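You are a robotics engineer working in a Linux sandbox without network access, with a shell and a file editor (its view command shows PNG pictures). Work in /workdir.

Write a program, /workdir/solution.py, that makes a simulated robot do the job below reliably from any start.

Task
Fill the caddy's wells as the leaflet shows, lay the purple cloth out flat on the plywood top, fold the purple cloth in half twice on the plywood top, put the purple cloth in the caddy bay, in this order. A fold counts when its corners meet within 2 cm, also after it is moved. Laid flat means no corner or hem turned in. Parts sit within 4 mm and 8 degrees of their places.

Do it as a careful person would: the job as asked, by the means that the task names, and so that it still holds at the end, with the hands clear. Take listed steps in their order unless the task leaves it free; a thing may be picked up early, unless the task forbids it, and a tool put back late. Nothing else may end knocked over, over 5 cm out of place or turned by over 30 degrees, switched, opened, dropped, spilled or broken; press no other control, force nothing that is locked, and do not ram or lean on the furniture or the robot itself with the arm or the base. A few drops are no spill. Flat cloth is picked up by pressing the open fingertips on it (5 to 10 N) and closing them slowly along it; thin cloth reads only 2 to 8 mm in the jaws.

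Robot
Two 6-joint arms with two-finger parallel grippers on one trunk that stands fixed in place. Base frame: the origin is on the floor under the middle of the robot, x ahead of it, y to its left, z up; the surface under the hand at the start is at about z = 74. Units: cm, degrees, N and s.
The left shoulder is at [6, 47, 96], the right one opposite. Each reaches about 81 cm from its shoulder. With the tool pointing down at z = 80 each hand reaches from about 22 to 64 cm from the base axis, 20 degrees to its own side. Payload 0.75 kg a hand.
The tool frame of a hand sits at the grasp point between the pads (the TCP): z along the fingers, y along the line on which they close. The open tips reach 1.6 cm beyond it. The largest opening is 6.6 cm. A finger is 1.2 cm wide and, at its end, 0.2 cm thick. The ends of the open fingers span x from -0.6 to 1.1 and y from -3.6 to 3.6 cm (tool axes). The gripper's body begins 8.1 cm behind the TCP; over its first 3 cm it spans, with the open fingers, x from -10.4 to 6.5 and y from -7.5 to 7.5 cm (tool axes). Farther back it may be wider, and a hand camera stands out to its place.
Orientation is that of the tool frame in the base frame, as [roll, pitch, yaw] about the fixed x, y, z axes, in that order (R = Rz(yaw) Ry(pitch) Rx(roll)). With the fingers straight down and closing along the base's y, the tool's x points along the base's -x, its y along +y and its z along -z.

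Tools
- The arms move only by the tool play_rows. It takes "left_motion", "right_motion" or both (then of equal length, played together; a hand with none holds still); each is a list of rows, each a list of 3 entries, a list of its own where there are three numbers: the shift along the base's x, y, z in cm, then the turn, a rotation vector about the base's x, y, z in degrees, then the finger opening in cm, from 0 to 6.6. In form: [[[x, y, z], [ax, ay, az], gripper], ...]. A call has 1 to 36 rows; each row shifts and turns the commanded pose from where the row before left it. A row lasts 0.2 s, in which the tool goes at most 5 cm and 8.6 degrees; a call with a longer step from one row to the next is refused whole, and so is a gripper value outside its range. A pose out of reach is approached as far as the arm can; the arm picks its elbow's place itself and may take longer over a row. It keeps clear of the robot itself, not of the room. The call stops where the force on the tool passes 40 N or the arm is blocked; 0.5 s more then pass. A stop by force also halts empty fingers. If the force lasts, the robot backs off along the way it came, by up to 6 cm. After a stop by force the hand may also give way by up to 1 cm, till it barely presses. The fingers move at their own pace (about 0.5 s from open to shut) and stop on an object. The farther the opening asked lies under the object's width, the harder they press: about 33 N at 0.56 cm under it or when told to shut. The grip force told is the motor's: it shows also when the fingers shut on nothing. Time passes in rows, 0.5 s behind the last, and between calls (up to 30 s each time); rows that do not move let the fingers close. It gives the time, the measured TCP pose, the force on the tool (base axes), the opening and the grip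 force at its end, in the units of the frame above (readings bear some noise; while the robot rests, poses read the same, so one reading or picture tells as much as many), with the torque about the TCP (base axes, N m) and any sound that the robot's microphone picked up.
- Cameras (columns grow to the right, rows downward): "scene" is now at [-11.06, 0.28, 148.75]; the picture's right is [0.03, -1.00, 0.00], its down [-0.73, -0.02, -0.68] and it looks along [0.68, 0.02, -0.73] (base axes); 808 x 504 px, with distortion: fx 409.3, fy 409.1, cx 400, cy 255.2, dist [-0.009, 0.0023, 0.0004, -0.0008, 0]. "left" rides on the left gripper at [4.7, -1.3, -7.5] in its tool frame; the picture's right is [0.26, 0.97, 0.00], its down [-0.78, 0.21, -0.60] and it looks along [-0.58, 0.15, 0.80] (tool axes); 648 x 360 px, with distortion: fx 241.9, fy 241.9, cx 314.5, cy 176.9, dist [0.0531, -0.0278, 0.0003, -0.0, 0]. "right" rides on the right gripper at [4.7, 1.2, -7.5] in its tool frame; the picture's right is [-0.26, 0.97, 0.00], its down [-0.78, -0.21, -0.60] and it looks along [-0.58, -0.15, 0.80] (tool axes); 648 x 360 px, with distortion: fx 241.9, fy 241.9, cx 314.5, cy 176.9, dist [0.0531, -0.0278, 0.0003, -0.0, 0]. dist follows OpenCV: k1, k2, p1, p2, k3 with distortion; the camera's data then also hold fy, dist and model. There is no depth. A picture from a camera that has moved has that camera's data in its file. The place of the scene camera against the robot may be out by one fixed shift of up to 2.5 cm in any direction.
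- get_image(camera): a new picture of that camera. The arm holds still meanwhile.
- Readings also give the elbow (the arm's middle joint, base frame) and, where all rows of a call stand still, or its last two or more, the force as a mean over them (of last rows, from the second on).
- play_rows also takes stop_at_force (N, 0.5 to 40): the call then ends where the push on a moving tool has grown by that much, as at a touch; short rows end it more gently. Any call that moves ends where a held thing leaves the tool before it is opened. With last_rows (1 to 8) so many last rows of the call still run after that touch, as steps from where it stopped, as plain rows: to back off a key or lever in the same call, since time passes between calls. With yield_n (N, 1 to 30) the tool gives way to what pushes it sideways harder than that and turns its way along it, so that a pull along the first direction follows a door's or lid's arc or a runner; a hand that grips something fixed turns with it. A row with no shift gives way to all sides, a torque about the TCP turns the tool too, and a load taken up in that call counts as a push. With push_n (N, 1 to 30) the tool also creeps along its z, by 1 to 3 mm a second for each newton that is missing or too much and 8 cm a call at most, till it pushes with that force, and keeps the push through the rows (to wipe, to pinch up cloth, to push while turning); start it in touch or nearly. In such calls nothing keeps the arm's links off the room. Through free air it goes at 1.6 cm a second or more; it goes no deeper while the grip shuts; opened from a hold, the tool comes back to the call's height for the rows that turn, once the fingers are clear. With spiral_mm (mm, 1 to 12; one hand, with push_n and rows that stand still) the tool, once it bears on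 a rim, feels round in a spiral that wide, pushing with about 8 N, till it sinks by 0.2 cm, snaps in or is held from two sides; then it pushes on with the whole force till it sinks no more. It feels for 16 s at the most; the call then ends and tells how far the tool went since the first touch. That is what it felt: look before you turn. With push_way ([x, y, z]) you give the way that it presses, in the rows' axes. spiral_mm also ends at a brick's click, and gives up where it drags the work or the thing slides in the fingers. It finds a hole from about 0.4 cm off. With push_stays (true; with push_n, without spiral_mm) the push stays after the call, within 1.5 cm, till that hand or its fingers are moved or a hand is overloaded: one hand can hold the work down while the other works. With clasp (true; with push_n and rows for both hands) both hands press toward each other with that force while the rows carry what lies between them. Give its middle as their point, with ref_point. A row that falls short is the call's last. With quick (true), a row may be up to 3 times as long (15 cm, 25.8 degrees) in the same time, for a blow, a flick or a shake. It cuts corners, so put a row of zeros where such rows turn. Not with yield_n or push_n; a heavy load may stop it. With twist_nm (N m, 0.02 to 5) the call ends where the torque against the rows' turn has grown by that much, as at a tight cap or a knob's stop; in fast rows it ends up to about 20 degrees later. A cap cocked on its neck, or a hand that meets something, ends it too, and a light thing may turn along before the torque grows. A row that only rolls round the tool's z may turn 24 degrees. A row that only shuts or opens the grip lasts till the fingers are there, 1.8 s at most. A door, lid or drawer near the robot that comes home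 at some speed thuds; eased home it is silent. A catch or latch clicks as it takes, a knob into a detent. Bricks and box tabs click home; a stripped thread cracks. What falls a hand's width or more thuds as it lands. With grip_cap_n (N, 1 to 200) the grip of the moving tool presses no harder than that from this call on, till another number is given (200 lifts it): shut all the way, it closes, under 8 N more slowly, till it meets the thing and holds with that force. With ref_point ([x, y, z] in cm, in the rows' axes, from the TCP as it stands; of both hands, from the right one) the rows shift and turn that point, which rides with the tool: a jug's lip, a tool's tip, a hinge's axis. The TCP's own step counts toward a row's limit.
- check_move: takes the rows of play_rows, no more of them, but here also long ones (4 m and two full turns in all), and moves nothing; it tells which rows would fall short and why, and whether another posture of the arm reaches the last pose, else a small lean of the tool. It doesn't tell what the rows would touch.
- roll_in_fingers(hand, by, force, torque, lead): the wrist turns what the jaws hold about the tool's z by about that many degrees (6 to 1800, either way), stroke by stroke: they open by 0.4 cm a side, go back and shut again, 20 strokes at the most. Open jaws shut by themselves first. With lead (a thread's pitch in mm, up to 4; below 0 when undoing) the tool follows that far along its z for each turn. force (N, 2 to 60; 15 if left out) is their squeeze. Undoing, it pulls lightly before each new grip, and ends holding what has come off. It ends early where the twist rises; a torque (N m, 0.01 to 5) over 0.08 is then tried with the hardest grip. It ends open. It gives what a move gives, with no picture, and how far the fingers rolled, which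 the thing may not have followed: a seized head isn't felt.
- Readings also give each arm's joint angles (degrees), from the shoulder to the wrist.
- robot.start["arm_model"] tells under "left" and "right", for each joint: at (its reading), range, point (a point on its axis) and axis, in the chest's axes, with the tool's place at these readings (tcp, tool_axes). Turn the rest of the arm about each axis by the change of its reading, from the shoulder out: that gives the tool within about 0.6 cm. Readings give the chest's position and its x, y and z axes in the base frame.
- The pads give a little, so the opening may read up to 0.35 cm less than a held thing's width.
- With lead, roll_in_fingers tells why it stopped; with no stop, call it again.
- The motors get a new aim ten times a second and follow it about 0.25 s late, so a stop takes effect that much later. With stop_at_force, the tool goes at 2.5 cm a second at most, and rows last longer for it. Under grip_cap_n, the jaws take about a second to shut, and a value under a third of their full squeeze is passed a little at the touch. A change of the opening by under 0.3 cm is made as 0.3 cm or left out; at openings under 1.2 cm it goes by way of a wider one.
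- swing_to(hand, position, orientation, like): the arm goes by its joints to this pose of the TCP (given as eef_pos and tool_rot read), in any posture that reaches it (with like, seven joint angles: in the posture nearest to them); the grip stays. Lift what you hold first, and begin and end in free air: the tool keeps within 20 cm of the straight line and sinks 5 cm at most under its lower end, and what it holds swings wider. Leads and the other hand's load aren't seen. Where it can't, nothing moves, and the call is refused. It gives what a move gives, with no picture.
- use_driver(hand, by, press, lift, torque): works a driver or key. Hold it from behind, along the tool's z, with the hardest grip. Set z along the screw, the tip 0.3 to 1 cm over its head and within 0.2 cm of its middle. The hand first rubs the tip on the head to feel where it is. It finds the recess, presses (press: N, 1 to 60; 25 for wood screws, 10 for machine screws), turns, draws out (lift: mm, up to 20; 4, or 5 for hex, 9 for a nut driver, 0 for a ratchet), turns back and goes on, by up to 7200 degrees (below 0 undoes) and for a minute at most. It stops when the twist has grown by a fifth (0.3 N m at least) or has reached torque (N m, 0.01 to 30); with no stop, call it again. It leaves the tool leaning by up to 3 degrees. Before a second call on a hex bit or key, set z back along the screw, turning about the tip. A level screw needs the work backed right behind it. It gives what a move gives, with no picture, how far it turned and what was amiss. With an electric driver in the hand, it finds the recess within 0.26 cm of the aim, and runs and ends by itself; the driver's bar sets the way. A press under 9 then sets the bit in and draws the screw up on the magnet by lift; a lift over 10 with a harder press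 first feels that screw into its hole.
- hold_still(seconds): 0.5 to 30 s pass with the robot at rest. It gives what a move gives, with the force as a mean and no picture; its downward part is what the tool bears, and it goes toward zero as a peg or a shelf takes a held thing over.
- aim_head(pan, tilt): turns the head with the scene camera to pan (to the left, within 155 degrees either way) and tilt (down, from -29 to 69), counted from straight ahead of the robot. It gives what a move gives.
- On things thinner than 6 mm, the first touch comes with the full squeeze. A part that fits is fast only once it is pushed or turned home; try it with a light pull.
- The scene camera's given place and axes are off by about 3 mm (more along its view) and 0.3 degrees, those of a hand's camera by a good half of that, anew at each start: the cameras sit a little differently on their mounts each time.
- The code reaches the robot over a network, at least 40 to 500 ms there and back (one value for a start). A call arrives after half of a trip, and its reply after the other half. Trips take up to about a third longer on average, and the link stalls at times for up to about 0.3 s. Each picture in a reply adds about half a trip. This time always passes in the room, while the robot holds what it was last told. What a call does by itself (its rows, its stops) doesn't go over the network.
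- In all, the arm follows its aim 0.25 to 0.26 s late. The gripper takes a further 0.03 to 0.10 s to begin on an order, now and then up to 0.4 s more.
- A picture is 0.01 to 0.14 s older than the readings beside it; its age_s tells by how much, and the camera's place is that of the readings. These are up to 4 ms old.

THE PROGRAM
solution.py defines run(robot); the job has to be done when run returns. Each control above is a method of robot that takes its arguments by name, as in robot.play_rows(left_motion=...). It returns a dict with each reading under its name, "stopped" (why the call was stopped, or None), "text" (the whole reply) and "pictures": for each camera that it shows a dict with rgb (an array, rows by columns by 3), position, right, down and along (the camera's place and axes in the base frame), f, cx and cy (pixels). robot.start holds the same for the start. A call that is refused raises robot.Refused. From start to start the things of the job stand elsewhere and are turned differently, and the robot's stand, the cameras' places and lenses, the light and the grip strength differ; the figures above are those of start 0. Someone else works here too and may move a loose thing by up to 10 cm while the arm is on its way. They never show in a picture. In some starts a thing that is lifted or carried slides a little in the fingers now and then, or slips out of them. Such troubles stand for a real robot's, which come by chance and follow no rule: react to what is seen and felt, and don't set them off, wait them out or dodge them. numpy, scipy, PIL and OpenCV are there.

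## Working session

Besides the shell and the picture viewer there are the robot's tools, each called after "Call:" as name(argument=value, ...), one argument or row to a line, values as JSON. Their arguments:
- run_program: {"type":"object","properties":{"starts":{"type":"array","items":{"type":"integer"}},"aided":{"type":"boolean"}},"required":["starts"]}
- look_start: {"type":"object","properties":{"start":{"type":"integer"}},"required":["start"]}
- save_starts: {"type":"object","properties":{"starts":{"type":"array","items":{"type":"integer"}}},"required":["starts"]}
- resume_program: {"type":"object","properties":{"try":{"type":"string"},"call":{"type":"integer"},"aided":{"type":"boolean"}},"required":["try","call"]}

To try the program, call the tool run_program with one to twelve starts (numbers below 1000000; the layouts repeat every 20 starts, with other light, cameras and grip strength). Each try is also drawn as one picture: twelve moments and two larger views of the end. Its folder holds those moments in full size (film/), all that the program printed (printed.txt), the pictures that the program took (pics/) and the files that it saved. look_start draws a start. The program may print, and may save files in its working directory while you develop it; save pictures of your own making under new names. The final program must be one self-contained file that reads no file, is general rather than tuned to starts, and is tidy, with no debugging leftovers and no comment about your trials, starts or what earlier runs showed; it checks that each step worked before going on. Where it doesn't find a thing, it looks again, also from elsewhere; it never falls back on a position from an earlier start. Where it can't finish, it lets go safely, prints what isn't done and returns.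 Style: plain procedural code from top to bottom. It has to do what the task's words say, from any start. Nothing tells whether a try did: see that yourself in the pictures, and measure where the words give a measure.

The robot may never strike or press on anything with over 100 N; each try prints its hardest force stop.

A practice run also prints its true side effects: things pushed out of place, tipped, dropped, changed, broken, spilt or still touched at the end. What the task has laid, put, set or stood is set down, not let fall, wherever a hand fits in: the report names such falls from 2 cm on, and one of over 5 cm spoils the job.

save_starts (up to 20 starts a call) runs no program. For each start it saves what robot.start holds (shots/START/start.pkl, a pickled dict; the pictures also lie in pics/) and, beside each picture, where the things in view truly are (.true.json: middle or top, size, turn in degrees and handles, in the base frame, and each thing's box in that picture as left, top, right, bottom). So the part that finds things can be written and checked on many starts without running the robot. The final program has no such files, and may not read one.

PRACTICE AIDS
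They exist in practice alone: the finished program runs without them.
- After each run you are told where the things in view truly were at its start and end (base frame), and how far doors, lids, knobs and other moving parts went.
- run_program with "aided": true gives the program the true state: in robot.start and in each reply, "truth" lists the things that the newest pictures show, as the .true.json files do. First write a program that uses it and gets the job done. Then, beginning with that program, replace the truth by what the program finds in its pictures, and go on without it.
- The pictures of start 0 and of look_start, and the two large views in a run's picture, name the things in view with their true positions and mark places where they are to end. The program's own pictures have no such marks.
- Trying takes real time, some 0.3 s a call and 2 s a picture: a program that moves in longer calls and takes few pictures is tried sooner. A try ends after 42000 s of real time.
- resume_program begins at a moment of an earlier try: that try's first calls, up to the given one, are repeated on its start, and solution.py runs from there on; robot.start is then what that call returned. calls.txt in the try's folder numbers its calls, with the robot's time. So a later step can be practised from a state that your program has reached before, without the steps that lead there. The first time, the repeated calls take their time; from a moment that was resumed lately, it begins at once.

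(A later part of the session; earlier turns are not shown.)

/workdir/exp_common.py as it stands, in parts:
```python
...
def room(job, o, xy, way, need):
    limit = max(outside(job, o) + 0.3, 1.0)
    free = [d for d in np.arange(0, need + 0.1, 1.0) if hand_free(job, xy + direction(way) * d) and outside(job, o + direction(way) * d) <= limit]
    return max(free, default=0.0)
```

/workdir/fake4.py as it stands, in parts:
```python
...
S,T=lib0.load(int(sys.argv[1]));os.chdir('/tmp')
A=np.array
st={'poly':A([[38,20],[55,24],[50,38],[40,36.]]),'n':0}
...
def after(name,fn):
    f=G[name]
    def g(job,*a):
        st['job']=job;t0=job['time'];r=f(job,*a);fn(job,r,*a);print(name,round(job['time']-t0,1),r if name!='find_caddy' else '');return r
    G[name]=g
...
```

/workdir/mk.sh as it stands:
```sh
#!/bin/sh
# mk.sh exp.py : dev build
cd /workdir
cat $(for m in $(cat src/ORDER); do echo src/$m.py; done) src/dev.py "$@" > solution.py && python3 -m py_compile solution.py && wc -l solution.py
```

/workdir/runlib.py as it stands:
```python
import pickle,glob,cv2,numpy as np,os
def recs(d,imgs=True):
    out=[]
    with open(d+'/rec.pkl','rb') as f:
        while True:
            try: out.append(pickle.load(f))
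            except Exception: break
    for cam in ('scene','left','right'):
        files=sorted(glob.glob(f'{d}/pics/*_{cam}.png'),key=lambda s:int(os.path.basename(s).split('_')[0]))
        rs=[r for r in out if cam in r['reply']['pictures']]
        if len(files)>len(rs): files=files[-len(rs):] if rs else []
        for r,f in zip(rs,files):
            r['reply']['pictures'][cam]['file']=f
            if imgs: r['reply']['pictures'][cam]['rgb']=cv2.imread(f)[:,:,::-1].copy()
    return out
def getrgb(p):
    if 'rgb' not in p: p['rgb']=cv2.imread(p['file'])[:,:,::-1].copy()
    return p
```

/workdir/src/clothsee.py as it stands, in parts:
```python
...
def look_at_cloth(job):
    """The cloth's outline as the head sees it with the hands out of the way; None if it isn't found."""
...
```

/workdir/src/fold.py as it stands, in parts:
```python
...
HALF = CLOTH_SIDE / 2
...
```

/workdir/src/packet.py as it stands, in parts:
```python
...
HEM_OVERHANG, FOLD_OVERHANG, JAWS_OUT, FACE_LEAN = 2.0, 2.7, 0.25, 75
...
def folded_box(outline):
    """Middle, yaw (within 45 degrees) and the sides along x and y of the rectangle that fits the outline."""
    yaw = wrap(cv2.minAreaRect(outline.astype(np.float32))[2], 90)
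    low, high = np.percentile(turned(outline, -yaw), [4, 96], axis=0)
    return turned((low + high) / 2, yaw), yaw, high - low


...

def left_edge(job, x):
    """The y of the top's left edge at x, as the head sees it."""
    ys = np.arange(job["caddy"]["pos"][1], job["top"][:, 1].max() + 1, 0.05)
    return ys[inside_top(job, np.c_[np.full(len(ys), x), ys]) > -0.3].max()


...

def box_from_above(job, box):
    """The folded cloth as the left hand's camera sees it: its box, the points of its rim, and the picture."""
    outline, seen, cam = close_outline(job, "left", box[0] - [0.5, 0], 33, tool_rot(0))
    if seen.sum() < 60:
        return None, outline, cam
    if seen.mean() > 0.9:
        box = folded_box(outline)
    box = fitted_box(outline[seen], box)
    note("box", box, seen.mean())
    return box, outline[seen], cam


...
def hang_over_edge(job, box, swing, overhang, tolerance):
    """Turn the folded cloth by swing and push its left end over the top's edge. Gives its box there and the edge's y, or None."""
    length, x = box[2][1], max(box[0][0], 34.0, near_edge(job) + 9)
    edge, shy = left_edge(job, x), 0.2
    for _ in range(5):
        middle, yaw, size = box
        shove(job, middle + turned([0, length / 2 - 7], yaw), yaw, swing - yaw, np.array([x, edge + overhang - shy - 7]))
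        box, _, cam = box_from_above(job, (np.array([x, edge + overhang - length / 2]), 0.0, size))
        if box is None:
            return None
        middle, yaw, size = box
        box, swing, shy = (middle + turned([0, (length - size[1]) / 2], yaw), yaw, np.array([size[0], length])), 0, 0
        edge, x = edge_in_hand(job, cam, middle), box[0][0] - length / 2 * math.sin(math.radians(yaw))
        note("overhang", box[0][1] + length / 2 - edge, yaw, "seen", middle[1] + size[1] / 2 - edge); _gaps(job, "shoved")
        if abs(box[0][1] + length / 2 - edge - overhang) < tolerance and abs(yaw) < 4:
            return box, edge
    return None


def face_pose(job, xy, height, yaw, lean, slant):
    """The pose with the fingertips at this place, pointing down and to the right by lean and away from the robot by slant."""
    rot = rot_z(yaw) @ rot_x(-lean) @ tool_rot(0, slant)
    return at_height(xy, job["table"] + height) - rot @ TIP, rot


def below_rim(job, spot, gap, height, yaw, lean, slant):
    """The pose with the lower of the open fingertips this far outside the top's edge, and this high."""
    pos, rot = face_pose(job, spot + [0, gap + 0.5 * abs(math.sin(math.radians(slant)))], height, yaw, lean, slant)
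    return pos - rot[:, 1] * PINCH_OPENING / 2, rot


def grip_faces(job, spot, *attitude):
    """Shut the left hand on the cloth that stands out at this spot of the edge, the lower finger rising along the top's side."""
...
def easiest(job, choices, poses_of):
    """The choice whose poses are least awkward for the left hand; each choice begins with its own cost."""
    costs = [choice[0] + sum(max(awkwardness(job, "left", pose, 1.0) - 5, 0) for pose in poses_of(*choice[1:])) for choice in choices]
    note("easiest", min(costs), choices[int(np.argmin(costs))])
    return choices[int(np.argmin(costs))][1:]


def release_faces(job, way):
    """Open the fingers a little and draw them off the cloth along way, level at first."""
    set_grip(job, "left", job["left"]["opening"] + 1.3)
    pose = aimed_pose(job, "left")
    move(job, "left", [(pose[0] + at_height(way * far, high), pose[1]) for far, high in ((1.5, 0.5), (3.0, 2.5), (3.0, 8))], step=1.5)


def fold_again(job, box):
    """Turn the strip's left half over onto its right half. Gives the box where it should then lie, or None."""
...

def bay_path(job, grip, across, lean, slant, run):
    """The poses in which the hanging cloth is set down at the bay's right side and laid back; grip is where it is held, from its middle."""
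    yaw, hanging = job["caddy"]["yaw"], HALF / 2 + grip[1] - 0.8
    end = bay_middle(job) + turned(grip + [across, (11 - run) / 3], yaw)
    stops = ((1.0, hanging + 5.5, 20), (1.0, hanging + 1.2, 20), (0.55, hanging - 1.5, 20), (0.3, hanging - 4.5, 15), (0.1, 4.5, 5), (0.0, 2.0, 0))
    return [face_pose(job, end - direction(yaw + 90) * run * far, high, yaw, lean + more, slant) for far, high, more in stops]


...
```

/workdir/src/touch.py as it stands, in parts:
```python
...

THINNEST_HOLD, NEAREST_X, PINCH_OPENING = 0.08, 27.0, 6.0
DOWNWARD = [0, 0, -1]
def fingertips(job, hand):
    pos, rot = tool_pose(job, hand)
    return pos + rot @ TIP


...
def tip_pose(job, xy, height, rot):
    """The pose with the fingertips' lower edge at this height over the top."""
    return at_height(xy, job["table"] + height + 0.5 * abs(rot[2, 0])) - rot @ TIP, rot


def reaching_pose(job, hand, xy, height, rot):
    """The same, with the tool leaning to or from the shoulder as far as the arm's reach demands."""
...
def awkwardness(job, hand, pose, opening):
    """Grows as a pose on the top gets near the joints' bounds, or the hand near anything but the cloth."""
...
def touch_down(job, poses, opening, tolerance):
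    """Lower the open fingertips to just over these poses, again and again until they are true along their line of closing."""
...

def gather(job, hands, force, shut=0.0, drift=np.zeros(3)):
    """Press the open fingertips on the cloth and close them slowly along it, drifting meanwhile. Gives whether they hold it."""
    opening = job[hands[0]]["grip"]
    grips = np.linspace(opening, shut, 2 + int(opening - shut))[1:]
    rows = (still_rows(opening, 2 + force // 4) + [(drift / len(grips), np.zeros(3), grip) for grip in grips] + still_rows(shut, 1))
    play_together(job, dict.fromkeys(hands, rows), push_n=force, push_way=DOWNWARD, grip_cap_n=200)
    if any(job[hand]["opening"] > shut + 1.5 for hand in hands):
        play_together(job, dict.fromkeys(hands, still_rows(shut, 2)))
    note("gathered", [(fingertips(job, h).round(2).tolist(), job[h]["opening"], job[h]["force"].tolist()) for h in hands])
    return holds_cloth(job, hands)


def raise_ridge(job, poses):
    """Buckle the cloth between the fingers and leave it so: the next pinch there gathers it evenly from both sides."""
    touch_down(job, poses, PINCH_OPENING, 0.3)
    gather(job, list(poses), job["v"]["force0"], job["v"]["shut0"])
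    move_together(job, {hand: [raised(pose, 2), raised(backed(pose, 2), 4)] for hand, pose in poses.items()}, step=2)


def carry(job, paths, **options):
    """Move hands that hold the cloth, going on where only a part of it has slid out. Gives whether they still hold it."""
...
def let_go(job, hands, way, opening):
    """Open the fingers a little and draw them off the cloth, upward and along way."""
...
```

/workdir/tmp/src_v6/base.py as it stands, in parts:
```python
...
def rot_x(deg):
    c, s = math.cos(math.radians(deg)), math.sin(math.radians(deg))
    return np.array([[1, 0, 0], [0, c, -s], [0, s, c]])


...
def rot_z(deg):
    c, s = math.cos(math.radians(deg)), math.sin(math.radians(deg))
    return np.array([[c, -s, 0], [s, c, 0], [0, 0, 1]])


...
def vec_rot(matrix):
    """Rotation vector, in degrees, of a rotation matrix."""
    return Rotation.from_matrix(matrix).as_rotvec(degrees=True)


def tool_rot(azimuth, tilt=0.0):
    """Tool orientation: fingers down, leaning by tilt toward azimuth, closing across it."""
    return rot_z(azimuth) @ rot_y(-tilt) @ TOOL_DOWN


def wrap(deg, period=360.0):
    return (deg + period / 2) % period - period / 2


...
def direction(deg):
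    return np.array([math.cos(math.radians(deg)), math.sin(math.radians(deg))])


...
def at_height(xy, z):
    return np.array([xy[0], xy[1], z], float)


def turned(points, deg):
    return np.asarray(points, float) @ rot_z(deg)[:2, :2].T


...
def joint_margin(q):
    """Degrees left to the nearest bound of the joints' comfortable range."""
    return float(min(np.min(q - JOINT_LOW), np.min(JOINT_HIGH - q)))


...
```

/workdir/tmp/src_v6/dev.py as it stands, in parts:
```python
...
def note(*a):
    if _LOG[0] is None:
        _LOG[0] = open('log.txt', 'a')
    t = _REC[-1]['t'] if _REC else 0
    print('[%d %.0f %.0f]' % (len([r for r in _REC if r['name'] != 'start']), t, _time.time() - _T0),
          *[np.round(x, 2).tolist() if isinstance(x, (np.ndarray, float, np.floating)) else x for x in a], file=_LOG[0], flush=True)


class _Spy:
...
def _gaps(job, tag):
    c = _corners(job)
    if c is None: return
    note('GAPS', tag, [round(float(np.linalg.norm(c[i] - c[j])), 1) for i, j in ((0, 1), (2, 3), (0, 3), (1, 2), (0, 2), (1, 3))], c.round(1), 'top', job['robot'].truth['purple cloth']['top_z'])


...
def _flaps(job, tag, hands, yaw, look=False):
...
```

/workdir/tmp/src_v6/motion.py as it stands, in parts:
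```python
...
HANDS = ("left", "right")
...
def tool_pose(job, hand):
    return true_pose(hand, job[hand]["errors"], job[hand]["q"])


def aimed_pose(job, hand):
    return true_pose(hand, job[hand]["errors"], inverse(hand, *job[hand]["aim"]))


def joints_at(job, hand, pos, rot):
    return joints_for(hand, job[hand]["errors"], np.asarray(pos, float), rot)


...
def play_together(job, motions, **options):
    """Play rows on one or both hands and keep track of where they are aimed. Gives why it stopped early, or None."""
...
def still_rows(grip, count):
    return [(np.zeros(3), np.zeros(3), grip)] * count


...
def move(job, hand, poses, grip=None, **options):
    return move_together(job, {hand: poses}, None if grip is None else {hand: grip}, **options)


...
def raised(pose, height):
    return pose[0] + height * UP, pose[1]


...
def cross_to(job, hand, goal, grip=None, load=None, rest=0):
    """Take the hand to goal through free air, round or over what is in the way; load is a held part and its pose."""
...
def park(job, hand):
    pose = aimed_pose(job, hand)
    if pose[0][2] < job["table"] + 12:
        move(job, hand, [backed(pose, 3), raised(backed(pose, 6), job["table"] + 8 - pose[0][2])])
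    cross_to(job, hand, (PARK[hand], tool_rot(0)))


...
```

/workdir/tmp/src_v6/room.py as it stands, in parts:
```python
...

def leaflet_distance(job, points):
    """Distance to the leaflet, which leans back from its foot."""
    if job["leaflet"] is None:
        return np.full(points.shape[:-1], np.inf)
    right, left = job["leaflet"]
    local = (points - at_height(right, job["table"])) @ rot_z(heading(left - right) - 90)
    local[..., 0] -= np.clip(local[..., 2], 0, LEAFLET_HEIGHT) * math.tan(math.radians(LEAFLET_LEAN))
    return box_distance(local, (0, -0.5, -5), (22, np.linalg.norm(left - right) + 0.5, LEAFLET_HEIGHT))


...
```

```bash
cd /workdir && cat exp_g1.py; cat jobat.py | head -40; cat runs/028_start18/log.txt | cut -c1-220; head -c 600 tmp/res.py
```

```text
def run(robot):
    robot = _Spy(robot)
    job = resumed(robot)
    job['v'] = dict(across2=1.0, bias2=0.0, across3=0, swing3=0, force_s=12, open_s=4.0)
    box = folded_box(look_at_cloth(job))
    note('FOLD1', box); _gaps(job, 'fold1')
    box = fold_again(job, box)
    if box is None: return
    box = box_from_above(job, box)[0]
    note('FOLD2', box); _gaps(job, 'fold2')
    held = put_in_bay(job, box)
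    box = box_from_above(job, (bay_middle(job), 0.0, box[2]))[0]
    note('BAY', held, box, bay_middle(job)); _gaps(job, 'bay')
    park(job, 'left')
# jobat.py run:recindex ... -> tmp/res.py with the job as it was after that record; prints the call number to resume from
import sys,os,pickle,base64,numpy as np,traceback
from runlib import *
class Stop(BaseException): pass
def job_at(d,n):
    R=recs('/workdir/runs/'+d,False);G={}
    exec(compile(open('/workdir/runs/%s/solution.py'%d).read(),'s.py','exec'),G)
    def give(r):
        for p in r['reply']['pictures'].values():
            if 'file' in p: getrgb(p)
        return r['reply']
    class Rb:
        class Refused(Exception): pass
        k=0
        def __getattr__(s,name):
            def call(**a):
                s.k+=1
                if s.k>n: raise Stop()
                assert R[s.k]['name']==name,(s.k,name,R[s.k]['name'])
                return give(R[s.k])
            return call
    rb=Rb();rb.start=give(R[0]);here=os.getcwd();os.chdir('/tmp')
    if os.path.exists('log.txt'): os.remove('log.txt')
    found={}
    def tracer(frame,event,arg):
        if event=='return' and frame.f_code.co_name in('new_job','resumed'): found['job']=arg
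    sys.setprofile(tracer)
    try: G['run'](rb)
    except Stop: pass
    finally: sys.setprofile(None);os.chdir(here)
    job=found['job'];truth=job.pop('robot').truth
    calls=len(open('/workdir/runs/%s/calls.txt'%d).read().strip().split('\n'))
    return job,truth,calls-(len(R)-1)+n
if __name__=='__main__':
    out={}
    for a in sys.argv[1:]:
        d,n=a.split(':');job,truth,call=job_at(d,int(n))
        out[tuple(truth['caddy bay']['top'][:2])]=job;print(d,'resume at call',call,truth['purple cloth'])
    open('tmp/res.py','w').write('''
import base64 as _b64
[2 192 6] FOLD1 (array([35.10936916, 24.2087401 ]), -0.7071533203125, array([14.62847649, 30.03631206]))
[2 192 6] GAPS fold1 [1.0, 0.9, 29.6, 29.6, 29.8, 29.4] [[42.1, 38.9, 74.1], [41.1, 38.7, 74.1], [40.6, 9.1, 74.1], [41.5, 9.3, 74.1]] top 75.7
[6 205 86] shoved [-0.62, 0.53, 0.0] [-0.4, -0.1] [0.64, -1.59, -0.11]
[9 212 108] box (array([34.96912232, 52.89267533]), np.float64(-0.41031354501111483), array([14.61108189, 30.37153934])) 0.62
[9 212 108] edge 0.2 0.03 20
[9 212 108] overhang 1.37 -0.41 seen 1.7
[9 212 108] GAPS shoved [1.0, 0.9, 29.6, 29.6, 29.8, 29.4] [[42.2, 67.7, 73.9], [41.2, 67.5, 74.0], [41.1, 37.9, 74.1], [42.0, 38.1, 74.1]] top 75.7
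[13 220 166] shoved [-0.25, 0.32, 0.0] [-0.51, -0.16] [0.71, -1.24, 0.17]
[16 225 191] box (array([35.17737397, 53.40300795]), np.float64(-1.2629722316446705), array([14.60263242, 29.98496528])) 0.6
[16 225 191] edge 0.2 0.04 21
[16 225 191] overhang 2.07 -1.26 seen 2.02
[16 225 191] GAPS shoved [1.5, 0.9, 29.5, 29.0, 29.8, 28.8] [[42.8, 68.2, 73.5], [41.7, 67.5, 72.8], [41.1, 38.5, 74.1], [42.0, 38.7, 74.1]] top 75.6
[16 225 191] easiest 2.0 (2.0, 75, 20)
[19 232 218] arrive [[-0.22, 0.0, 0.03]]
[22 233 227] FLAPS open left tip [36.4, 66.0, 75.1] hold 5.96 A[6.3, 2.3, -0.6] B[5.3, 1.6, -1.3] C[5.3, -27.4, 0.0] D[6.2, -27.2, 0.0] top 75.6
[25 236 260] FLAPS shut left tip [36.4, 66.4, 74.5] hold 0.24 A[6.2, 2.1, -0.2] B[4.9, 1.6, -0.7] C[5.3, -27.9, 0.0] D[6.2, -27.6, 0.0] top 75.6
[26 242 358] carried [([35.8, 41.9, 77.6], 0.24)]
[27 244 386] arrive [[-0.13, 0.04, 0.1]]
[29 244 393] FLAPS laid 2 left tip [35.7, 40.5, 75.6] hold 0.24 A[6.1, -1.9, 1.5] B[5.1, -1.3, 2.3] C[5.4, -2.0, 0.0] D[6.2, -1.9, 0.0] top 76.9
[33 250 455] box (array([34.93200181, 45.98378131]), np.float64(-2.4019535796202263), array([15.06784598, 15.20767653])) 1.0
[33 250 455] FOLD2 (array([34.93200181, 45.98378131]), np.float64(-2.4019535796202263), array([15.06784598, 15.20767653]))
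[33 250 455] GAPS fold2 [1.4, 0.9, 0.5, 1.3, 0.9, 1.7] [[41.9, 38.3, 74.6], [40.8, 38.7, 75.3], [41.1, 38.4, 74.1], [42.0, 38.4, 74.1]] top 76.8
[37 260 588] shoved [-0.55, 0.74, 0.0] [-0.32, -0.2] [0.23, -1.4, -0.23]
[40 267 631] box (array([35.07951664, 61.14845122]), np.float64(-0.33373045810570107), array([15.10115026, 15.20336727])) 1.0
[40 267 631] edge 0.1 0.04 27
[40 267 631] overhang 2.48 -0.33 seen 2.47
[40 267 631] GAPS shoved [1.4, 0.9, 0.5, 1.3, 0.9, 1.7] [[42.3, 53.9, 74.6], [41.2, 54.3, 75.3], [41.5, 54.0, 74.1], [42.4, 54.0, 74.1]] top 76.8
[40 267 632] easiest 0.0 (0.0, 0, 40, 0, 11)
[40 267 632] easiest 1.5 (1.5, 70)
[43 273 658] arrive [[-0.3, 0.05, -0.11]]
[44 274 665] arrive [[-0.01, 0.15, -0.02]]
[47 276 675] FLAPS open left tip [35.2, 65.3, 74.8] hold 5.96 A[7.2, -11.4, 0.5] B[6.1, -11.0, 1.2] C[6.4, -11.3, 0.0] D[7.3, -11.3, 0.0] top 76.8
[50 283 825] FLAPS shut left tip [35.3, 66.4, 74.5] hold 0.37 A[7.1, -12.4, 0.5] B[5.9, -11.8, 1.2] C[6.2, -12.3, 0.0] D[7.1, -12.2, 0.0] top 76.8
[52 292 932] carried [([34.7, -14.2, 91.5], 0.37)]
[54 292 936] FLAPS hung 3 left tip [34.6, -14.2, 91.6] hold 0.37 A[5.0, -1.4, 5.1] B[4.9, -2.6, 6.4] C[2.3, -0.4, 4.3] D[4.4, -1.0, 4.6] top 92.6
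[55 295 953] carried [([35.0, -9.2, 84.4], 0.37)]
[57 295 957] FLAPS landed 3 left tip [35.0, -9.3, 84.5] hold 0.37 A[6.2, -6.5, 0.4] B[5.0, -7.1, 0.9] C[0.3, -5.5, 0.4] D[5.8, -6.5, 0.4] top 85.4
[58 298 975] carried [([35.0, -3.2, 76.1], 0.35)]
[60 298 978] FLAPS laid 3 left tip [35.0, -3.3, 76.2] hold 0.35 A[7.9, -11.2, 0.5] B[6.6, -11.1, 1.2] C[1.4, -8.9, 0.5] D[7.5, -11.2, 0.4] top 77.9
[62 302 999] cross left 4 8 1.37
[64 308 1007] box (array([38.26499648, -7.31656129]), np.float64(0.6553891696189511), array([16.41998042, 17.14627928])) 1.0
[64 308 1007] BAY True (array([38.26499648, -7.31656129]), np.float64(0.6553891696189511), array([16.41998042, 17.14627928])) [34.77, -8.6]
[64 308 1007] GAPS bay [1.4, 6.6, 0.4, 5.8, 7.0, 1.1] [[42.9, -14.5, 74.6], [41.6, -14.4, 75.2], [36.4, -12.0, 74.6], [42.5, -14.4, 74.5]] top 77.2

import base64 as _b64
_JOBS = 'gASVVCsAAAAAAAB9lEdAQUzMzMzMzUfAJAAAAAAAAIaUfZQojAV0YWJsZZRHQFKAAAAAAACMBWxpZ2h0lH2UKIwFc2NlbmWUjBZudW1weS5fY29yZS5tdWx0aWFycmF5lIwMX3JlY29uc3RydWN0lJOUjAVudW1weZSMB25kYXJyYXmUk5RLAIWUQwFilIeUUpQoSwFLAoWUaAqMBWR0eXBllJOUjAJmNJSJiIeUUpQoSwOMATyUTk5OSv////9K/////0sAdJRiiUMI2LwiOvIAuTyUdJRiR0BdrR0gAAAAhpSMBXJpZ2h0lGgJaAxLAIWUaA6HlFKUKEsBSwKFlGgWiUMIhRVjPdX4ObyUdJRiaAeMBnNjYWxhcpSTlGgTjAJmOJSJiIeUUpQoSwNoF05OTkr/////Sv////9LAHSUYkMIAAAAYCCzYECUhpRSlIaUjARsZWZ0lGgJaAxLAIWUaA6HlFKUKEsBSwKFlGgWiUMIFegiPYjJH7qUdJRiaCRoJ0MIAAAAYP5LXUCUhpRSlIaUdYwFbG9vc2WUfZSMBnNlYXRlZJSP
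```

```bash
cd /workdir && cp -r src tmp/src_v7 && python3 - <<'E'
import re
def sub(f,a,b,cnt=1):
    s=open(f).read();assert a in s,(f,a[:60]);open(f,'w').write(s.replace(a,b,cnt))
def cut(f,name):
    s=open(f).read();m=re.search(r'\ndef %s\(.*?(?=\n\n\ndef |\n\n\n[A-Z#]|\Z)'%name,s,re.S);open(f,'w').write((s[:m.start()].rstrip('\n')+'\n'+('\n\n'+s[m.end():].lstrip('\n') if s[m.end():].strip() else '')));return m.group(0)
# touch
cut('src/touch.py','raise_ridge')
sub('src/touch.py','''def gather(job, hands, force, shut=0.0, drift=np.zeros(3)):
    """Press the open fingertips on the cloth and close them slowly along it, drifting meanwhile. Gives whether they hold it."""
    opening = job[hands[0]]["grip"]
    grips = np.linspace(opening, shut, 2 + int(opening - shut))[1:]
    rows = (still_rows(opening, 2 + force // 4) + [(drift / len(grips), np.zeros(3), grip) for grip in grips] + still_rows(shut, 1))
    play_together(job, dict.fromkeys(hands, rows), push_n=force, push_way=DOWNWARD, grip_cap_n=200)
    if any(job[hand]["opening"] > shut + 1.5 for hand in hands):
        play_together(job, dict.fromkeys(hands, still_rows(shut, 2)))
''','''def stroke(job, hands, force, goal):
    """Press the fingertips on the cloth and open or close them slowly along it."""
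    opening = job[hands[0]]["grip"]
    grips = [opening] * (1 + force // 4) + list(np.linspace(opening, goal, 2 + int(abs(opening - goal)))) + [goal]
    rows = [(np.zeros(3), np.zeros(3), grip) for grip in grips]
    play_together(job, dict.fromkeys(hands, rows), push_n=force, push_way=DOWNWARD, grip_cap_n=200)


def gather(job, hands, force):
    """Pinch up the cloth between the open fingertips. Gives whether they hold it."""
    stroke(job, hands, force, 0.0)
    if any(job[hand]["opening"] > 1.5 for hand in hands):
        play_together(job, dict.fromkeys(hands, still_rows(0, 2)))
''')
cut('src/packet.py','shove')
le=cut('src/packet.py','left_edge')
sub('src/room.py','\ndef leaflet_distance',le+'\n\n\ndef leaflet_distance')
open('src/touch.py','a').write('''

def shove(job, start, yaw, swing, end, back=0.0):
    """Press the left hand's open fingertips on the cloth at start, turn it by swing and push it to end, and then back by so much."""
    azimuths = [yaw + 90 + flip + np.linspace(0, way, 2 + int(abs(way) / 40)) for flip in (0, -180) for way in {swing, wrap(swing + 20) - 20, wrap(swing - 20) + 20}]
    paths = [[tip_pose(job, start, 0.3, tool_rot(azimuth)) for azimuth in turn] + [tip_pose(job, end, 0.3, tool_rot(turn[-1]))]
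             for turn in azimuths]
    path = min(paths, key=lambda poses: sum(awkwardness(job, "left", pose, SHOVE_OPENING) for pose in poses) / len(poses))
    pressing = {"step": 2.2, "turn": 8.3, "rest": 2, "push_n": 12, "push_way": DOWNWARD}
    cross_to(job, "left", raised(path[0], 6), SHOVE_OPENING)
    move(job, "left", [raised(path[0], 2.5), path[0]], step=2.5, rest=1)
    goal = fingertips(job, "left")[:2] + end - start
    move(job, "left", [path[0]] * 3 + path, **pressing)
    short = at_height(goal - fingertips(job, "left")[:2], 0)
    if abs(short[1]) > 0.2:
        pos, rot = aimed_pose(job, "left")
        move(job, "left", [(pos + short, rot)], **pressing)
    note("shoved", short, goal - fingertips(job, "left")[:2], vec_rot(tool_pose(job, "left")[1] @ path[-1][1].T))
    if back:
        _flaps(job, "over", ["left"], 0, True)  # DEV
        pos, rot = aimed_pose(job, "left")
        move(job, "left", [(pos - [0, back, 0], rot)], **pressing)
    pose = aimed_pose(job, "left")
    move(job, "left", [raised(pose, 3), raised(pose, 8)])
''')
sub('src/touch.py','THINNEST_HOLD, NEAREST_X, PINCH_OPENING = 0.08, 27.0, 6.0','THINNEST_HOLD, NEAREST_X, PINCH_OPENING, SHOVE_OPENING = 0.08, 27.0, 6.0, 4.0')
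sub('src/packet.py','middle + turned([0, length / 2 - 7], yaw), yaw','middle + turned([0, length / 2 - 7], yaw + swing), yaw')
sub('src/packet.py','''def box_from_above(job, box):''','''def box_from_above(job, box, azimuth=0):''')
sub('src/packet.py','33, tool_rot(0))','33, tool_rot(azimuth))')
E
sed -n '/^def left_edge/,/^def leaflet_d/p' src/room.py; sed -n 1,45p src/packet.py | tail -22
```

```text
def left_edge(job, x):
    """The y of the top's left edge at x, as the head sees it."""
    ys = np.arange(job["caddy"]["pos"][1], job["top"][:, 1].max() + 1, 0.05)
    return ys[inside_top(job, np.c_[np.full(len(ys), x), ys]) > -0.3].max()


def leaflet_distance(job, points):
        gaps = np.c_[values[:2] - local, local - values[2:4]]
        ranked = np.sort(gaps, 1)
        return np.r_[ranked[:, 3] * (ranked[:, 2] < -1.0), 0.3 * scale * (values - np.r_[-size / 2, size / 2, 0])]

    values = np.r_[-size / 2, size / 2, 0]
    for scale in (1.0, 0.3):
        values = least_squares(misses, values, args=(scale,), loss="cauchy", f_scale=scale).x
    return middle + turned((values[:2] + values[2:4]) / 2, yaw + values[4]), yaw + values[4], values[2:4] - values[:2]


def edge_in_hand(job, cam, middle):
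    """The y of the top's left edge, as this picture shows it to both sides of the folded cloth."""
    expected, offsets = left_edge(job, middle[0]), np.arange(-3, 3.01, 0.1)
    pixels = project(cam, lattice(middle[0] + np.r_[-13:-9.5:0.3, 9.5:16:0.3], expected + offsets, [job["table"]])).reshape(-1, len(offsets), 2)
    pixels = pixels[visible(cam, pixels).all(1)]
    if len(pixels) < 8:
        return expected
    woodiness = np.median(sample(tints(cam, 0), pixels) @ unit(WOOD_TINT), 0)
    fall = -ndimage.gaussian_filter1d(woodiness, 2, order=1)[10:-10]
    note("edge", offsets[10 + np.argmax(fall)], fall.max(), len(pixels))
    return expected + offsets[10 + np.argmax(fall)] * (fall.max() > 0.012)
```

```bash
cd /workdir && sed -n '/^def stroke/,/^def carry/p' src/touch.py && grep -n "raise_ridge\|gather(" src/*.py
```

```text
def stroke(job, hands, force, goal):
    """Press the fingertips on the cloth and open or close them slowly along it."""
    opening = job[hands[0]]["grip"]
    grips = [opening] * (1 + force // 4) + list(np.linspace(opening, goal, 2 + int(abs(opening - goal)))) + [goal]
    rows = [(np.zeros(3), np.zeros(3), grip) for grip in grips]
    play_together(job, dict.fromkeys(hands, rows), push_n=force, push_way=DOWNWARD, grip_cap_n=200)


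def gather(job, hands, force):
    """Pinch up the cloth between the open fingertips. Gives whether they hold it."""
    stroke(job, hands, force, 0.0)
    if any(job[hand]["opening"] > 1.5 for hand in hands):
        play_together(job, dict.fromkeys(hands, still_rows(0, 2)))
    note("gathered", [(fingertips(job, h).round(2).tolist(), job[h]["opening"], job[h]["force"].tolist()) for h in hands])
    return holds_cloth(job, hands)


def carry(job, paths, **options):
src/flatten.py:144:        if gather(job, ["left"], 6):
src/flatten.py:197:    if gather(job, ["left"], 8):
src/fold.py:64:    raise_ridge(job, {hand: tip_pose(job, middle + direction(yaw + 90) * side * (HALF - 1.4 - 1.2 * abs(rots[hand][2, 0])), 0, rots[hand])
src/fold.py:72:        held = gather(job, HANDS, job["v"]["force1"])
src/touch.py:80:def gather(job, hands, force):
```

```bash
cd /workdir && python3 - <<'E'
s=open('src/packet.py').read()
a=s.index('def bay_path');
s=s[:a]+'''def leaning_pose(job, xy, height, yaw, lean, slant):
    """A face pose that leans more where the arm's reach demands it."""
    poses = [face_pose(job, xy, height, yaw, more, slant) for more in range(lean, 88, 3)]
    return max(poses, key=lambda pose: min(joint_margin(joints_at(job, "left", *pose)), 1))


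def bay_path(job, grip, short, slant):
    """The poses in which the hanging cloth is set down at the bay's right side and laid back; grip is where it is held, from its middle."""
    yaw, hanging = job["caddy"]["yaw"], HALF / 2 + grip[1] - 0.5
    end = bay_middle(job) + turned(grip + [0, short], yaw)
    stops = ((12, hanging + 5.5, 12), (12, hanging + 1.2, 12), (7, hanging - 1.5, 20), (3.5, hanging - 4.5, 28), (1, 4.5, 36), (0, 2.0, 42))
    return [leaning_pose(job, end - direction(yaw + 90) * far, high, yaw, lean, slant) for far, high, lean in stops]


def put_in_bay(job, box):
    """Take the folded cloth by its open end and lay it in the bay. Gives whether the hand held it to the end."""
    placed = hang_over_edge(job, box, 180, HEM_OVERHANG + 0.2, 0.4)
    if placed is None:
        return False
    (middle, yaw, size), edge = placed
    along, line = direction(yaw + 90), middle + turned([job["v"]["across3"], 0], yaw)
    spot = line + along * (edge - line[1]) / along[1]
    grip = turned(spot - middle, -yaw) + [0, JAWS_OUT]
    choices = [(0.1 * abs(slant) + 3 * short + 0.1 * math.degrees(math.asin(-bay_path(job, grip, short, slant)[1][1][1, 2])), short, slant)
               for short in (0, 1, 2) for slant in range(-20, 41, 10)]
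    short, slant = easiest(job, choices, lambda *choice: bay_path(job, grip, *choice) + [below_rim(job, spot, 4, -2.3, yaw, 50, choice[1])])
    lean, = easiest(job, [(0.3 * abs(lean - FACE_LEAN), lean) for lean in range(45, 81, 5)],
                    lambda lean: [below_rim(job, spot, 4, -2.3, yaw, lean, slant)])
    held = grip_faces(job, spot, yaw, lean, slant)
    if held:
        path = [face_pose(job, spot - along * far, high, yaw, lean, slant) for far, high, lean in ((1.5, 5, 45), (6, 11.5, 22), (12, 18, 12))]
        laying = bay_path(job, grip, short, slant)
        halfway = leaning_pose(job, np.mean([path[-1][0], laying[0][0]], 0)[:2], 18, yaw, 12, slant)
        held = carry(job, {"left": path + [halfway, laying[0]]}, step=3, rest=2)
        _flaps(job, "hung 3", ["left"], 0, True)  # DEV
        if job["v"].get("swing_test"):  # DEV
            carry(job, {"left": [face_pose(job, fingertips(job, "left")[:2], 18, yaw, 45, slant)]}, rest=2); _flaps(job, "leant 3", ["left"], 0, True)  # DEV
            carry(job, {"left": laying[:1]}, rest=2); _flaps(job, "hung again", ["left"], 0)  # DEV
        held = held and carry(job, {"left": laying[1:3]}, step=1.4, rest=1)
        _flaps(job, "landed 3", ["left"], 0, True)  # DEV
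        held = held and carry(job, {"left": laying[3:]}, step=1.6, rest=2)
        _flaps(job, "laid 3", ["left"], 0, True)  # DEV
    release_faces(job, 0.6 * along)
    return held
'''
open('src/packet.py','w').write(s)
E
cat > exp_scoop.py <<'E'


def carrying_hand(job, spot, yaw, end, opening):
    choices = []
    for hand, lean, tilt in [(hand, 8 + more, tilt) for hand in HANDS for more in (0, 4, 8, 12, 16) for tilt in range(-16, 25, 4)]:
        rot = rot_z(yaw) @ rot_x(lean) @ tool_rot(0, tilt)
        last = reaching_pose(job, hand, end, 2, tool_rot(job["caddy"]["yaw"]))
        cost = (awkwardness(job, hand, tip_pose(job, spot, opening / 2 * rot[2, 1], rot), opening) + awkwardness(job, hand, last, 3.5)
                + awkwardness(job, hand, tip_pose(job, spot + direction(yaw + 90) * 0.7, 0.3, rot), 0)
                + 0.5 * (lean + abs(tilt)) + 0.3 * math.degrees(math.acos(min(1, -last[1][2, 2]))) + 10 * (hand == "left"))
        choices.append((cost, hand, rot, lean, tilt))
    note("carrier", [min((round(c[0], 1), c[1], c[3], c[4]) for c in choices if c[1] == h) for h in HANDS])
    return min(choices, key=lambda choice: choice[0])[1:3]


def scoop_into_bay(job, box):
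    middle, yaw, size = box
    bay, inward = bay_middle(job), direction(job["caddy"]["yaw"] - 90)
    opening = job["v"]["open3"]
    spot = middle + turned([0, opening / 2 - 0.7 - size[1] / 2], yaw)
    hand, rot = carrying_hand(job, spot, yaw, bay + 5 * inward, opening)
    if hand == "right": park(job, "left")
    pose = tip_pose(job, spot, max(opening / 2 * rot[2, 1], 0.6), rot)
    cross_to(job, hand, raised(pose, 7), opening)
    touch_down(job, {hand: pose}, opening, 0.3)
    _flaps(job, "over 4", [hand], yaw, True)
    held = gather(job, [hand], 10)
    _flaps(job, "gathered 4", [hand], yaw, True)
    level = tool_rot(job["caddy"]["yaw"])
    if hand == "right": level = rot_x(20) @ level
    path = [reaching_pose(job, hand, fingertips(job, hand)[:2], 6.5, rot)]
    path += [reaching_pose(job, hand, bay + far * inward, height, level) for far, height in ((-9, 8), (-3, 7), (4, 4.5))]
    path += [reaching_pose(job, hand, bay + 5.8 * inward, 1.8, rot_x(20 * (hand == "right")) @ level)]
    held = held and carry(job, {hand: path[:2]}, step=2.2)
    _flaps(job, "lifted 4", [hand], 0)
    held = held and carry(job, {hand: path[2:]}, step=2.2, rest=1)
    _flaps(job, "laid 4", [hand], 0, True)
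    let_go(job, [hand], 0.6 * inward, 3.0)
    if hand == "right": park(job, hand)
    return held
E
cat > exp_g2.py <<'E'


def run(robot):
    global bay_middle
    robot = _Spy(robot)
    job = resumed(robot)
    job['v'] = dict(across2=1.0, bias2=0.0, across3=-2.0, open3=4.5, swing_test=True)
    box = folded_box(look_at_cloth(job))
    note('FOLD1', box); _gaps(job, 'fold1')
    box = fold_again(job, box)
    if box is None: return
    box = box_from_above(job, box)[0]
    note('FOLD2', box); _gaps(job, 'fold2')
    real = bay_middle
    bay_middle = lambda job: real(job) + [0, 20.5]
    held = put_in_bay(job, box)
    box = box_from_above(job, (bay_middle(job), 0.0, box[2]), -90)[0]
    note('REHEARSED', held, box, bay_middle(job)); _gaps(job, 'rehearsed')
    bay_middle = real
    held = scoop_into_bay(job, box)
    box = box_from_above(job, (bay_middle(job), 0.0, box[2]), -90)[0]
    note('BAY', held, box, bay_middle(job)); _gaps(job, 'bay')
    park(job, 'left')
E
./mk.sh tmp/res.py exp_scoop.py exp_g2.py && cat > fake5.py <<'E'
# dry run of a resumed packet experiment: fake5.py LAYOUT (solution built with tmp/res.py)
exec(open('/workdir/fake4.py').read().split("box=G['box_corners']")[0])
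box=G['box_corners']
st['poly']=box(A([35.1,24.2]),-.7,(14.7,29.8))
f0=G['resumed']
def resumed(robot):
    robot.start['truth']=list(T.values());job=f0(robot);st['job']=job;robot._r.first=False
    for h in ('left','right'): robot._r.pose[h]=job[h]['read'];robot._r.cmd[h]=G['forward'](h,G['inverse'](h,*job[h]['aim'])+job[h]['lead'])
    return job
G['resumed']=resumed
after('fold_again',lambda job,r,*a:st.update(poly=box(r[0]+[.2,.2],1,(14.8,14.8))))
after('shove',lambda job,r,start,yaw,swing,end:st.update(poly=G['turned'](st['poly']-start,swing+.7)+end+[.1,-.1]))
after('put_in_bay',lambda job,*a:st.update(poly=box(G['bay_middle'](job)+[0,0],1,(14.8,14.8))))
if 'scoop_into_bay' in G: after('scoop_into_bay',lambda job,*a:st.update(poly=box(G['bay_middle'](job)+[0,0],1,(14.8,14.8))))
exec("if os.path.exists"+open('/workdir/fake4.py').read().split("\nif os.path.exists")[1])
E
tail -n 12 tmp/res.py | cut -c1-200; python3 fake5.py 18; cut -c1-170 /tmp/log.txt | grep -v FLAPS
```

```text
2790 solution.py

import base64 as _b64
_JOBS = 'gASVVCsAAAAAAAB9lEdAQUzMzMzMzUfAJAAAAAAAAIaUfZQojAV0YWJsZZRHQFKAAAAAAACMBWxpZ2h0lH2UKIwFc2NlbmWUjBZudW1weS5fY29yZS5tdWx0aWFycmF5lIwMX3JlY29uc3RydWN0lJOUjAVudW1weZSMB25kYXJyYXmUk5RLAIWUQwFilIe


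def resumed(robot):
    jobs = _pickle.loads(_b64.b64decode(_JOBS))
    bay = np.array(robot.truth['caddy bay']['top'][:2])
    job = jobs[min(jobs, key=lambda k: np.linalg.norm(bay - k))]
    job['robot'] = robot
    return job
shove 12.8 None
shove 8.6 None
fold_again 49.4 (array([36.00930235, 45.52010216]), np.float64(0.5695755456327527), array([14.93714761, 15.        ]))
shove 15.6 None
shove 8.6 None
put_in_bay 62.0 True
scoop_into_bay 27.0 True
{('left', 'things'): (4.0, [32.0, 57.0, 104.0]), ('left', 'caddy'): (10.3, [33.0, 8.0, 87.0]), ('left', 'margin'): (2.1, [35.0, 69.0, 75.0]), ('right', 'things'): (2.4, [34.0, 4.0, 76.0]), ('right', 'caddy'): (-0.3, [34.0, 4.0, 76.0]), ('right', 'margin'): (9.9, [34.0, 4.0, 76.0])}
[2 1 0] FOLD1 (array([35.10722878, 24.20377422]), -0.7092971801757812, array([15.1339953 , 30.17908286]))
[2 1 0] GAPS fold1 [10.1, 21.5, 16.1, 9.6, 6.7, 20.9] [[39.1, 28.2, 74.1], [43.7, 19.2, 74.1], [36.4, 23.8, 78.3], [51.4, 38.6, 74.1]] top 81.4
[5 13 0] shoved [-0.01, -0.02, 0.0] [-0.01, -0.02] [0.01, -0.0, -0.0]
[8 18 0] box (array([35.54651826, 52.41183657]), np.float64(-0.6474926910290182), array([14.90272356, 29.91939088])) 0.66
[8 18 0] edge -0.4 0.0 23
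[8 18 0] overhang 1.45 -0.65 seen 1.19
[8 18 0] GAPS shoved [10.1, 21.5, 16.1, 9.6, 6.7, 20.9] [[39.1, 28.2, 74.1], [43.7, 19.2, 74.1], [36.4, 23.8, 78.3], [51.4, 38.6, 74.1]] top 81.4
[11 25 0] shoved [0.01, 0.0, 0.0] [0.01, 0.0] [-0.03, 0.02, 0.02]
[14 30 0] box (array([35.93622951, 52.87053557]), np.float64(0.5695755456327527), array([14.93714761, 29.88067609])) 0.66
[14 30 0] edge 0.7 0.0 22
[14 30 0] overhang 1.93 0.57 seen 1.63
[14 30 0] GAPS shoved [10.1, 21.5, 16.1, 9.6, 6.7, 20.9] [[39.1, 28.2, 74.1], [43.7, 19.2, 74.1], [36.4, 23.8, 78.3], [51.4, 38.6, 74.1]] top 81.4
[14 30 0] easiest 2.0 (2.0, 75, 20)
[17 36 0] arrive [[-0.0, 0.01, -0.01]]
[24 46 0] carried [([37.0, 41.2, 77.8], 0.2)]
[25 47 0] arrive [[0.0, 0.01, 0.0]]
[31 54 0] box (array([36.03562876, 45.57546794]), np.float64(-0.7096988605829992), array([14.95377792, 14.89651635])) 1.0
[31 54 0] FOLD2 (array([36.03562876, 45.57546794]), np.float64(-0.7096988605829992), array([14.95377792, 14.89651635]))
[31 54 0] GAPS fold2 [10.1, 21.5, 16.1, 9.6, 6.7, 20.9] [[39.1, 28.2, 74.1], [43.7, 19.2, 74.1], [36.4, 23.8, 78.3], [51.4, 38.6, 74.1]] top 81.4
[35 68 1] shoved [0.0, 0.0, 0.0] [0.0, 0.0] [-0.01, 0.01, -0.0]
[38 73 1] box (array([36.62745869, 60.47691925]), np.float64(0.9376774904862958), array([15.12347497, 14.97142716])) 1.0
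[38 73 1] edge -2.0 -0.0 29
[38 73 1] overhang 1.71 0.94 seen 1.78
[38 73 1] GAPS shoved [10.1, 21.5, 16.1, 9.6, 6.7, 20.9] [[39.1, 28.2, 74.1], [43.7, 19.2, 74.1], [36.4, 23.8, 78.3], [51.4, 38.6, 74.1]] top 81.4
[41 80 1] shoved [0.01, -0.01, 0.0] [0.01, -0.01] [-0.01, 0.01, 0.0]
[44 85 1] box (array([36.62149902, 60.88630697]), np.float64(0.6623225456533834), array([15.11254125, 14.9480892 ])) 1.0
[44 85 1] edge -2.0 0.0 27
[44 85 1] overhang 2.13 0.66 seen 2.18
[44 85 1] GAPS shoved [10.1, 21.5, 16.1, 9.6, 6.7, 20.9] [[39.1, 28.2, 74.1], [43.7, 19.2, 74.1], [36.4, 23.8, 78.3], [51.4, 38.6, 74.1]] top 81.4
[44 85 1] easiest 1.2 (1.1999898623603944, 0, 0)
[44 85 1] easiest 1.5 (1.5, 70)
[47 91 1] arrive [[-0.0, -0.01, -0.01]]
[54 101 1] carried [([32.8, 5.5, 92.1], 0.2)]
[57 104 1] carried [([32.8, 5.5, 92.0], 0.2)]
[60 107 1] carried [([32.8, 5.5, 92.1], 0.2)]
[61 109 1] carried [([32.8, 10.5, 85.1], 0.2)]
[64 112 1] carried [([32.8, 17.5, 76.0], 0.2)]
[70 120 1] box (array([33.76352554, 12.16243323]), np.float64(-0.653107332783341), array([15.05171161, 15.26661954])) 0.96
[70 120 1] REHEARSED True (array([33.76352554, 12.16243323]), np.float64(-0.653107332783341), array([15.05171161, 15.26661954])) [34.77, 11.9]
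[70 120 1] GAPS rehearsed [10.1, 21.5, 16.1, 9.6, 6.7, 20.9] [[39.1, 28.2, 74.1], [43.7, 19.2, 74.1], [36.4, 23.8, 78.3], [51.4, 38.6, 74.1]] top 81.4
[70 120 2] carrier [(np.float64(67.0), 'left', 8, 0), (np.float64(39.0), 'right', 8, 0)]
[74 132 2] touch [[-0.02, 0.01, 0.6]]
[77 135 2] gathered [([33.68, 6.09, 75.2], 0.2, [0.0, 0.0, 0.0])]
[80 137 2] carried [([34.8, 0.4, 82.0], 0.2)]
[81 140 2] carried [([34.7, -14.4, 75.8], 0.2)]
[88 152 2] box (array([33.78574709, -8.20241399]), np.float64(-1.371385439290942), array([15.0478199 , 15.29784439])) 0.95
[88 152 2] BAY True (array([33.78574709, -8.20241399]), np.float64(-1.371385439290942), array([15.0478199 , 15.29784439])) [34.77, -8.6]
[88 152 2] GAPS bay [10.1, 21.5, 16.1, 9.6, 6.7, 20.9] [[39.1, 28.2, 74.1], [43.7, 19.2, 74.1], [36.4, 23.8, 78.3], [51.4, 38.6, 74.1]] top 81.4
```

```bash
cd /workdir && sed -i 's/\[0, 20.5\]/[0, 22.5]/' exp_g2.py && ./mk.sh tmp/res.py exp_scoop.py exp_g2.py && python3 fake5.py 18 | tail -1
```

```text
2790 solution.py
{('left', 'things'): (4.0, [32.0, 57.0, 104.0]), ('left', 'caddy'): (11.2, [33.0, 8.0, 88.0]), ('left', 'margin'): (2.1, [35.0, 69.0, 75.0]), ('right', 'things'): (2.9, [45.0, -5.0, 88.0]), ('right', 'caddy'): (-0.2, [36.0, -17.0, 77.0]), ('right', 'margin'): (5.3, [34.0, 6.0, 76.0])}
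```

Call:
resume_program(
  try="026_start18",
  call=86,
  aided=true,
)

```text
start 18: the program ran to its end; ended at 371 s after 97 calls; force stops 0; side effects: none; picture: runs/029_start18/film.png
truly, at the start (base frame, cm): wax tin middle [36.2, -29.8, 76.4], turned 157.0 degrees; pocket lube can middle [59.9, -31.0, 79.6], turned 56.0 degrees; tyre sealant bottle middle [30.1, -38.7, 78.6], turned -171.0 degrees; chrome polish bottle middle [46.1, -25.4, 78.9], turned 155.0 degrees; visor spray bottle middle [40.3, -46.6, 79.0], turned 10.0 degrees; touch-up paint bottle middle [51.7, -42.7, 77.4], turned -109.0 degrees; spare bulb case middle [26.8, -28.5, 76.9], turned -141.0 degrees; purple cloth middle [43.3, 26.2, 76.3], its own corners [[39.0, 26.8, 74.1], [43.6, 17.8, 74.1], [36.3, 22.4, 78.3], [51.3, 37.2, 74.1]], 22% lying open; plywood top top [56.0, 0.0, 74.0], turned -90.0 degrees; caddy bay top [34.6, -10.0, 74.4], turned -90.0 degrees; care kit caddy middle [41.0, -10.0, 75.5], turned -90.0 degrees
truly, at the end (base frame, cm): wax tin middle [36.2, -29.9, 76.4], turned 158.0 degrees; pocket lube can middle [59.9, -31.0, 79.6], turned 56.0 degrees; tyre sealant bottle middle [30.1, -38.7, 78.6], turned -171.0 degrees; chrome polish bottle middle [46.1, -25.4, 78.9], turned 155.0 degrees; visor spray bottle middle [40.3, -46.6, 79.0], turned 10.0 degrees; touch-up paint bottle middle [51.7, -42.7, 77.4], turned -109.0 degrees; spare bulb case middle [26.8, -28.5, 76.9], turned -141.0 degrees; purple cloth middle [35.1, -8.4, 74.9], its own corners [[27.8, -0.9, 75.2], [28.8, -3.7, 75.5], [28.2, -0.9, 74.5], [27.6, -0.8, 74.6]], 27% lying open; plywood top top [56.0, 0.0, 74.0], turned -90.0 degrees; caddy bay top [34.6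, -10.0, 74.4], turned -90.0 degrees
```

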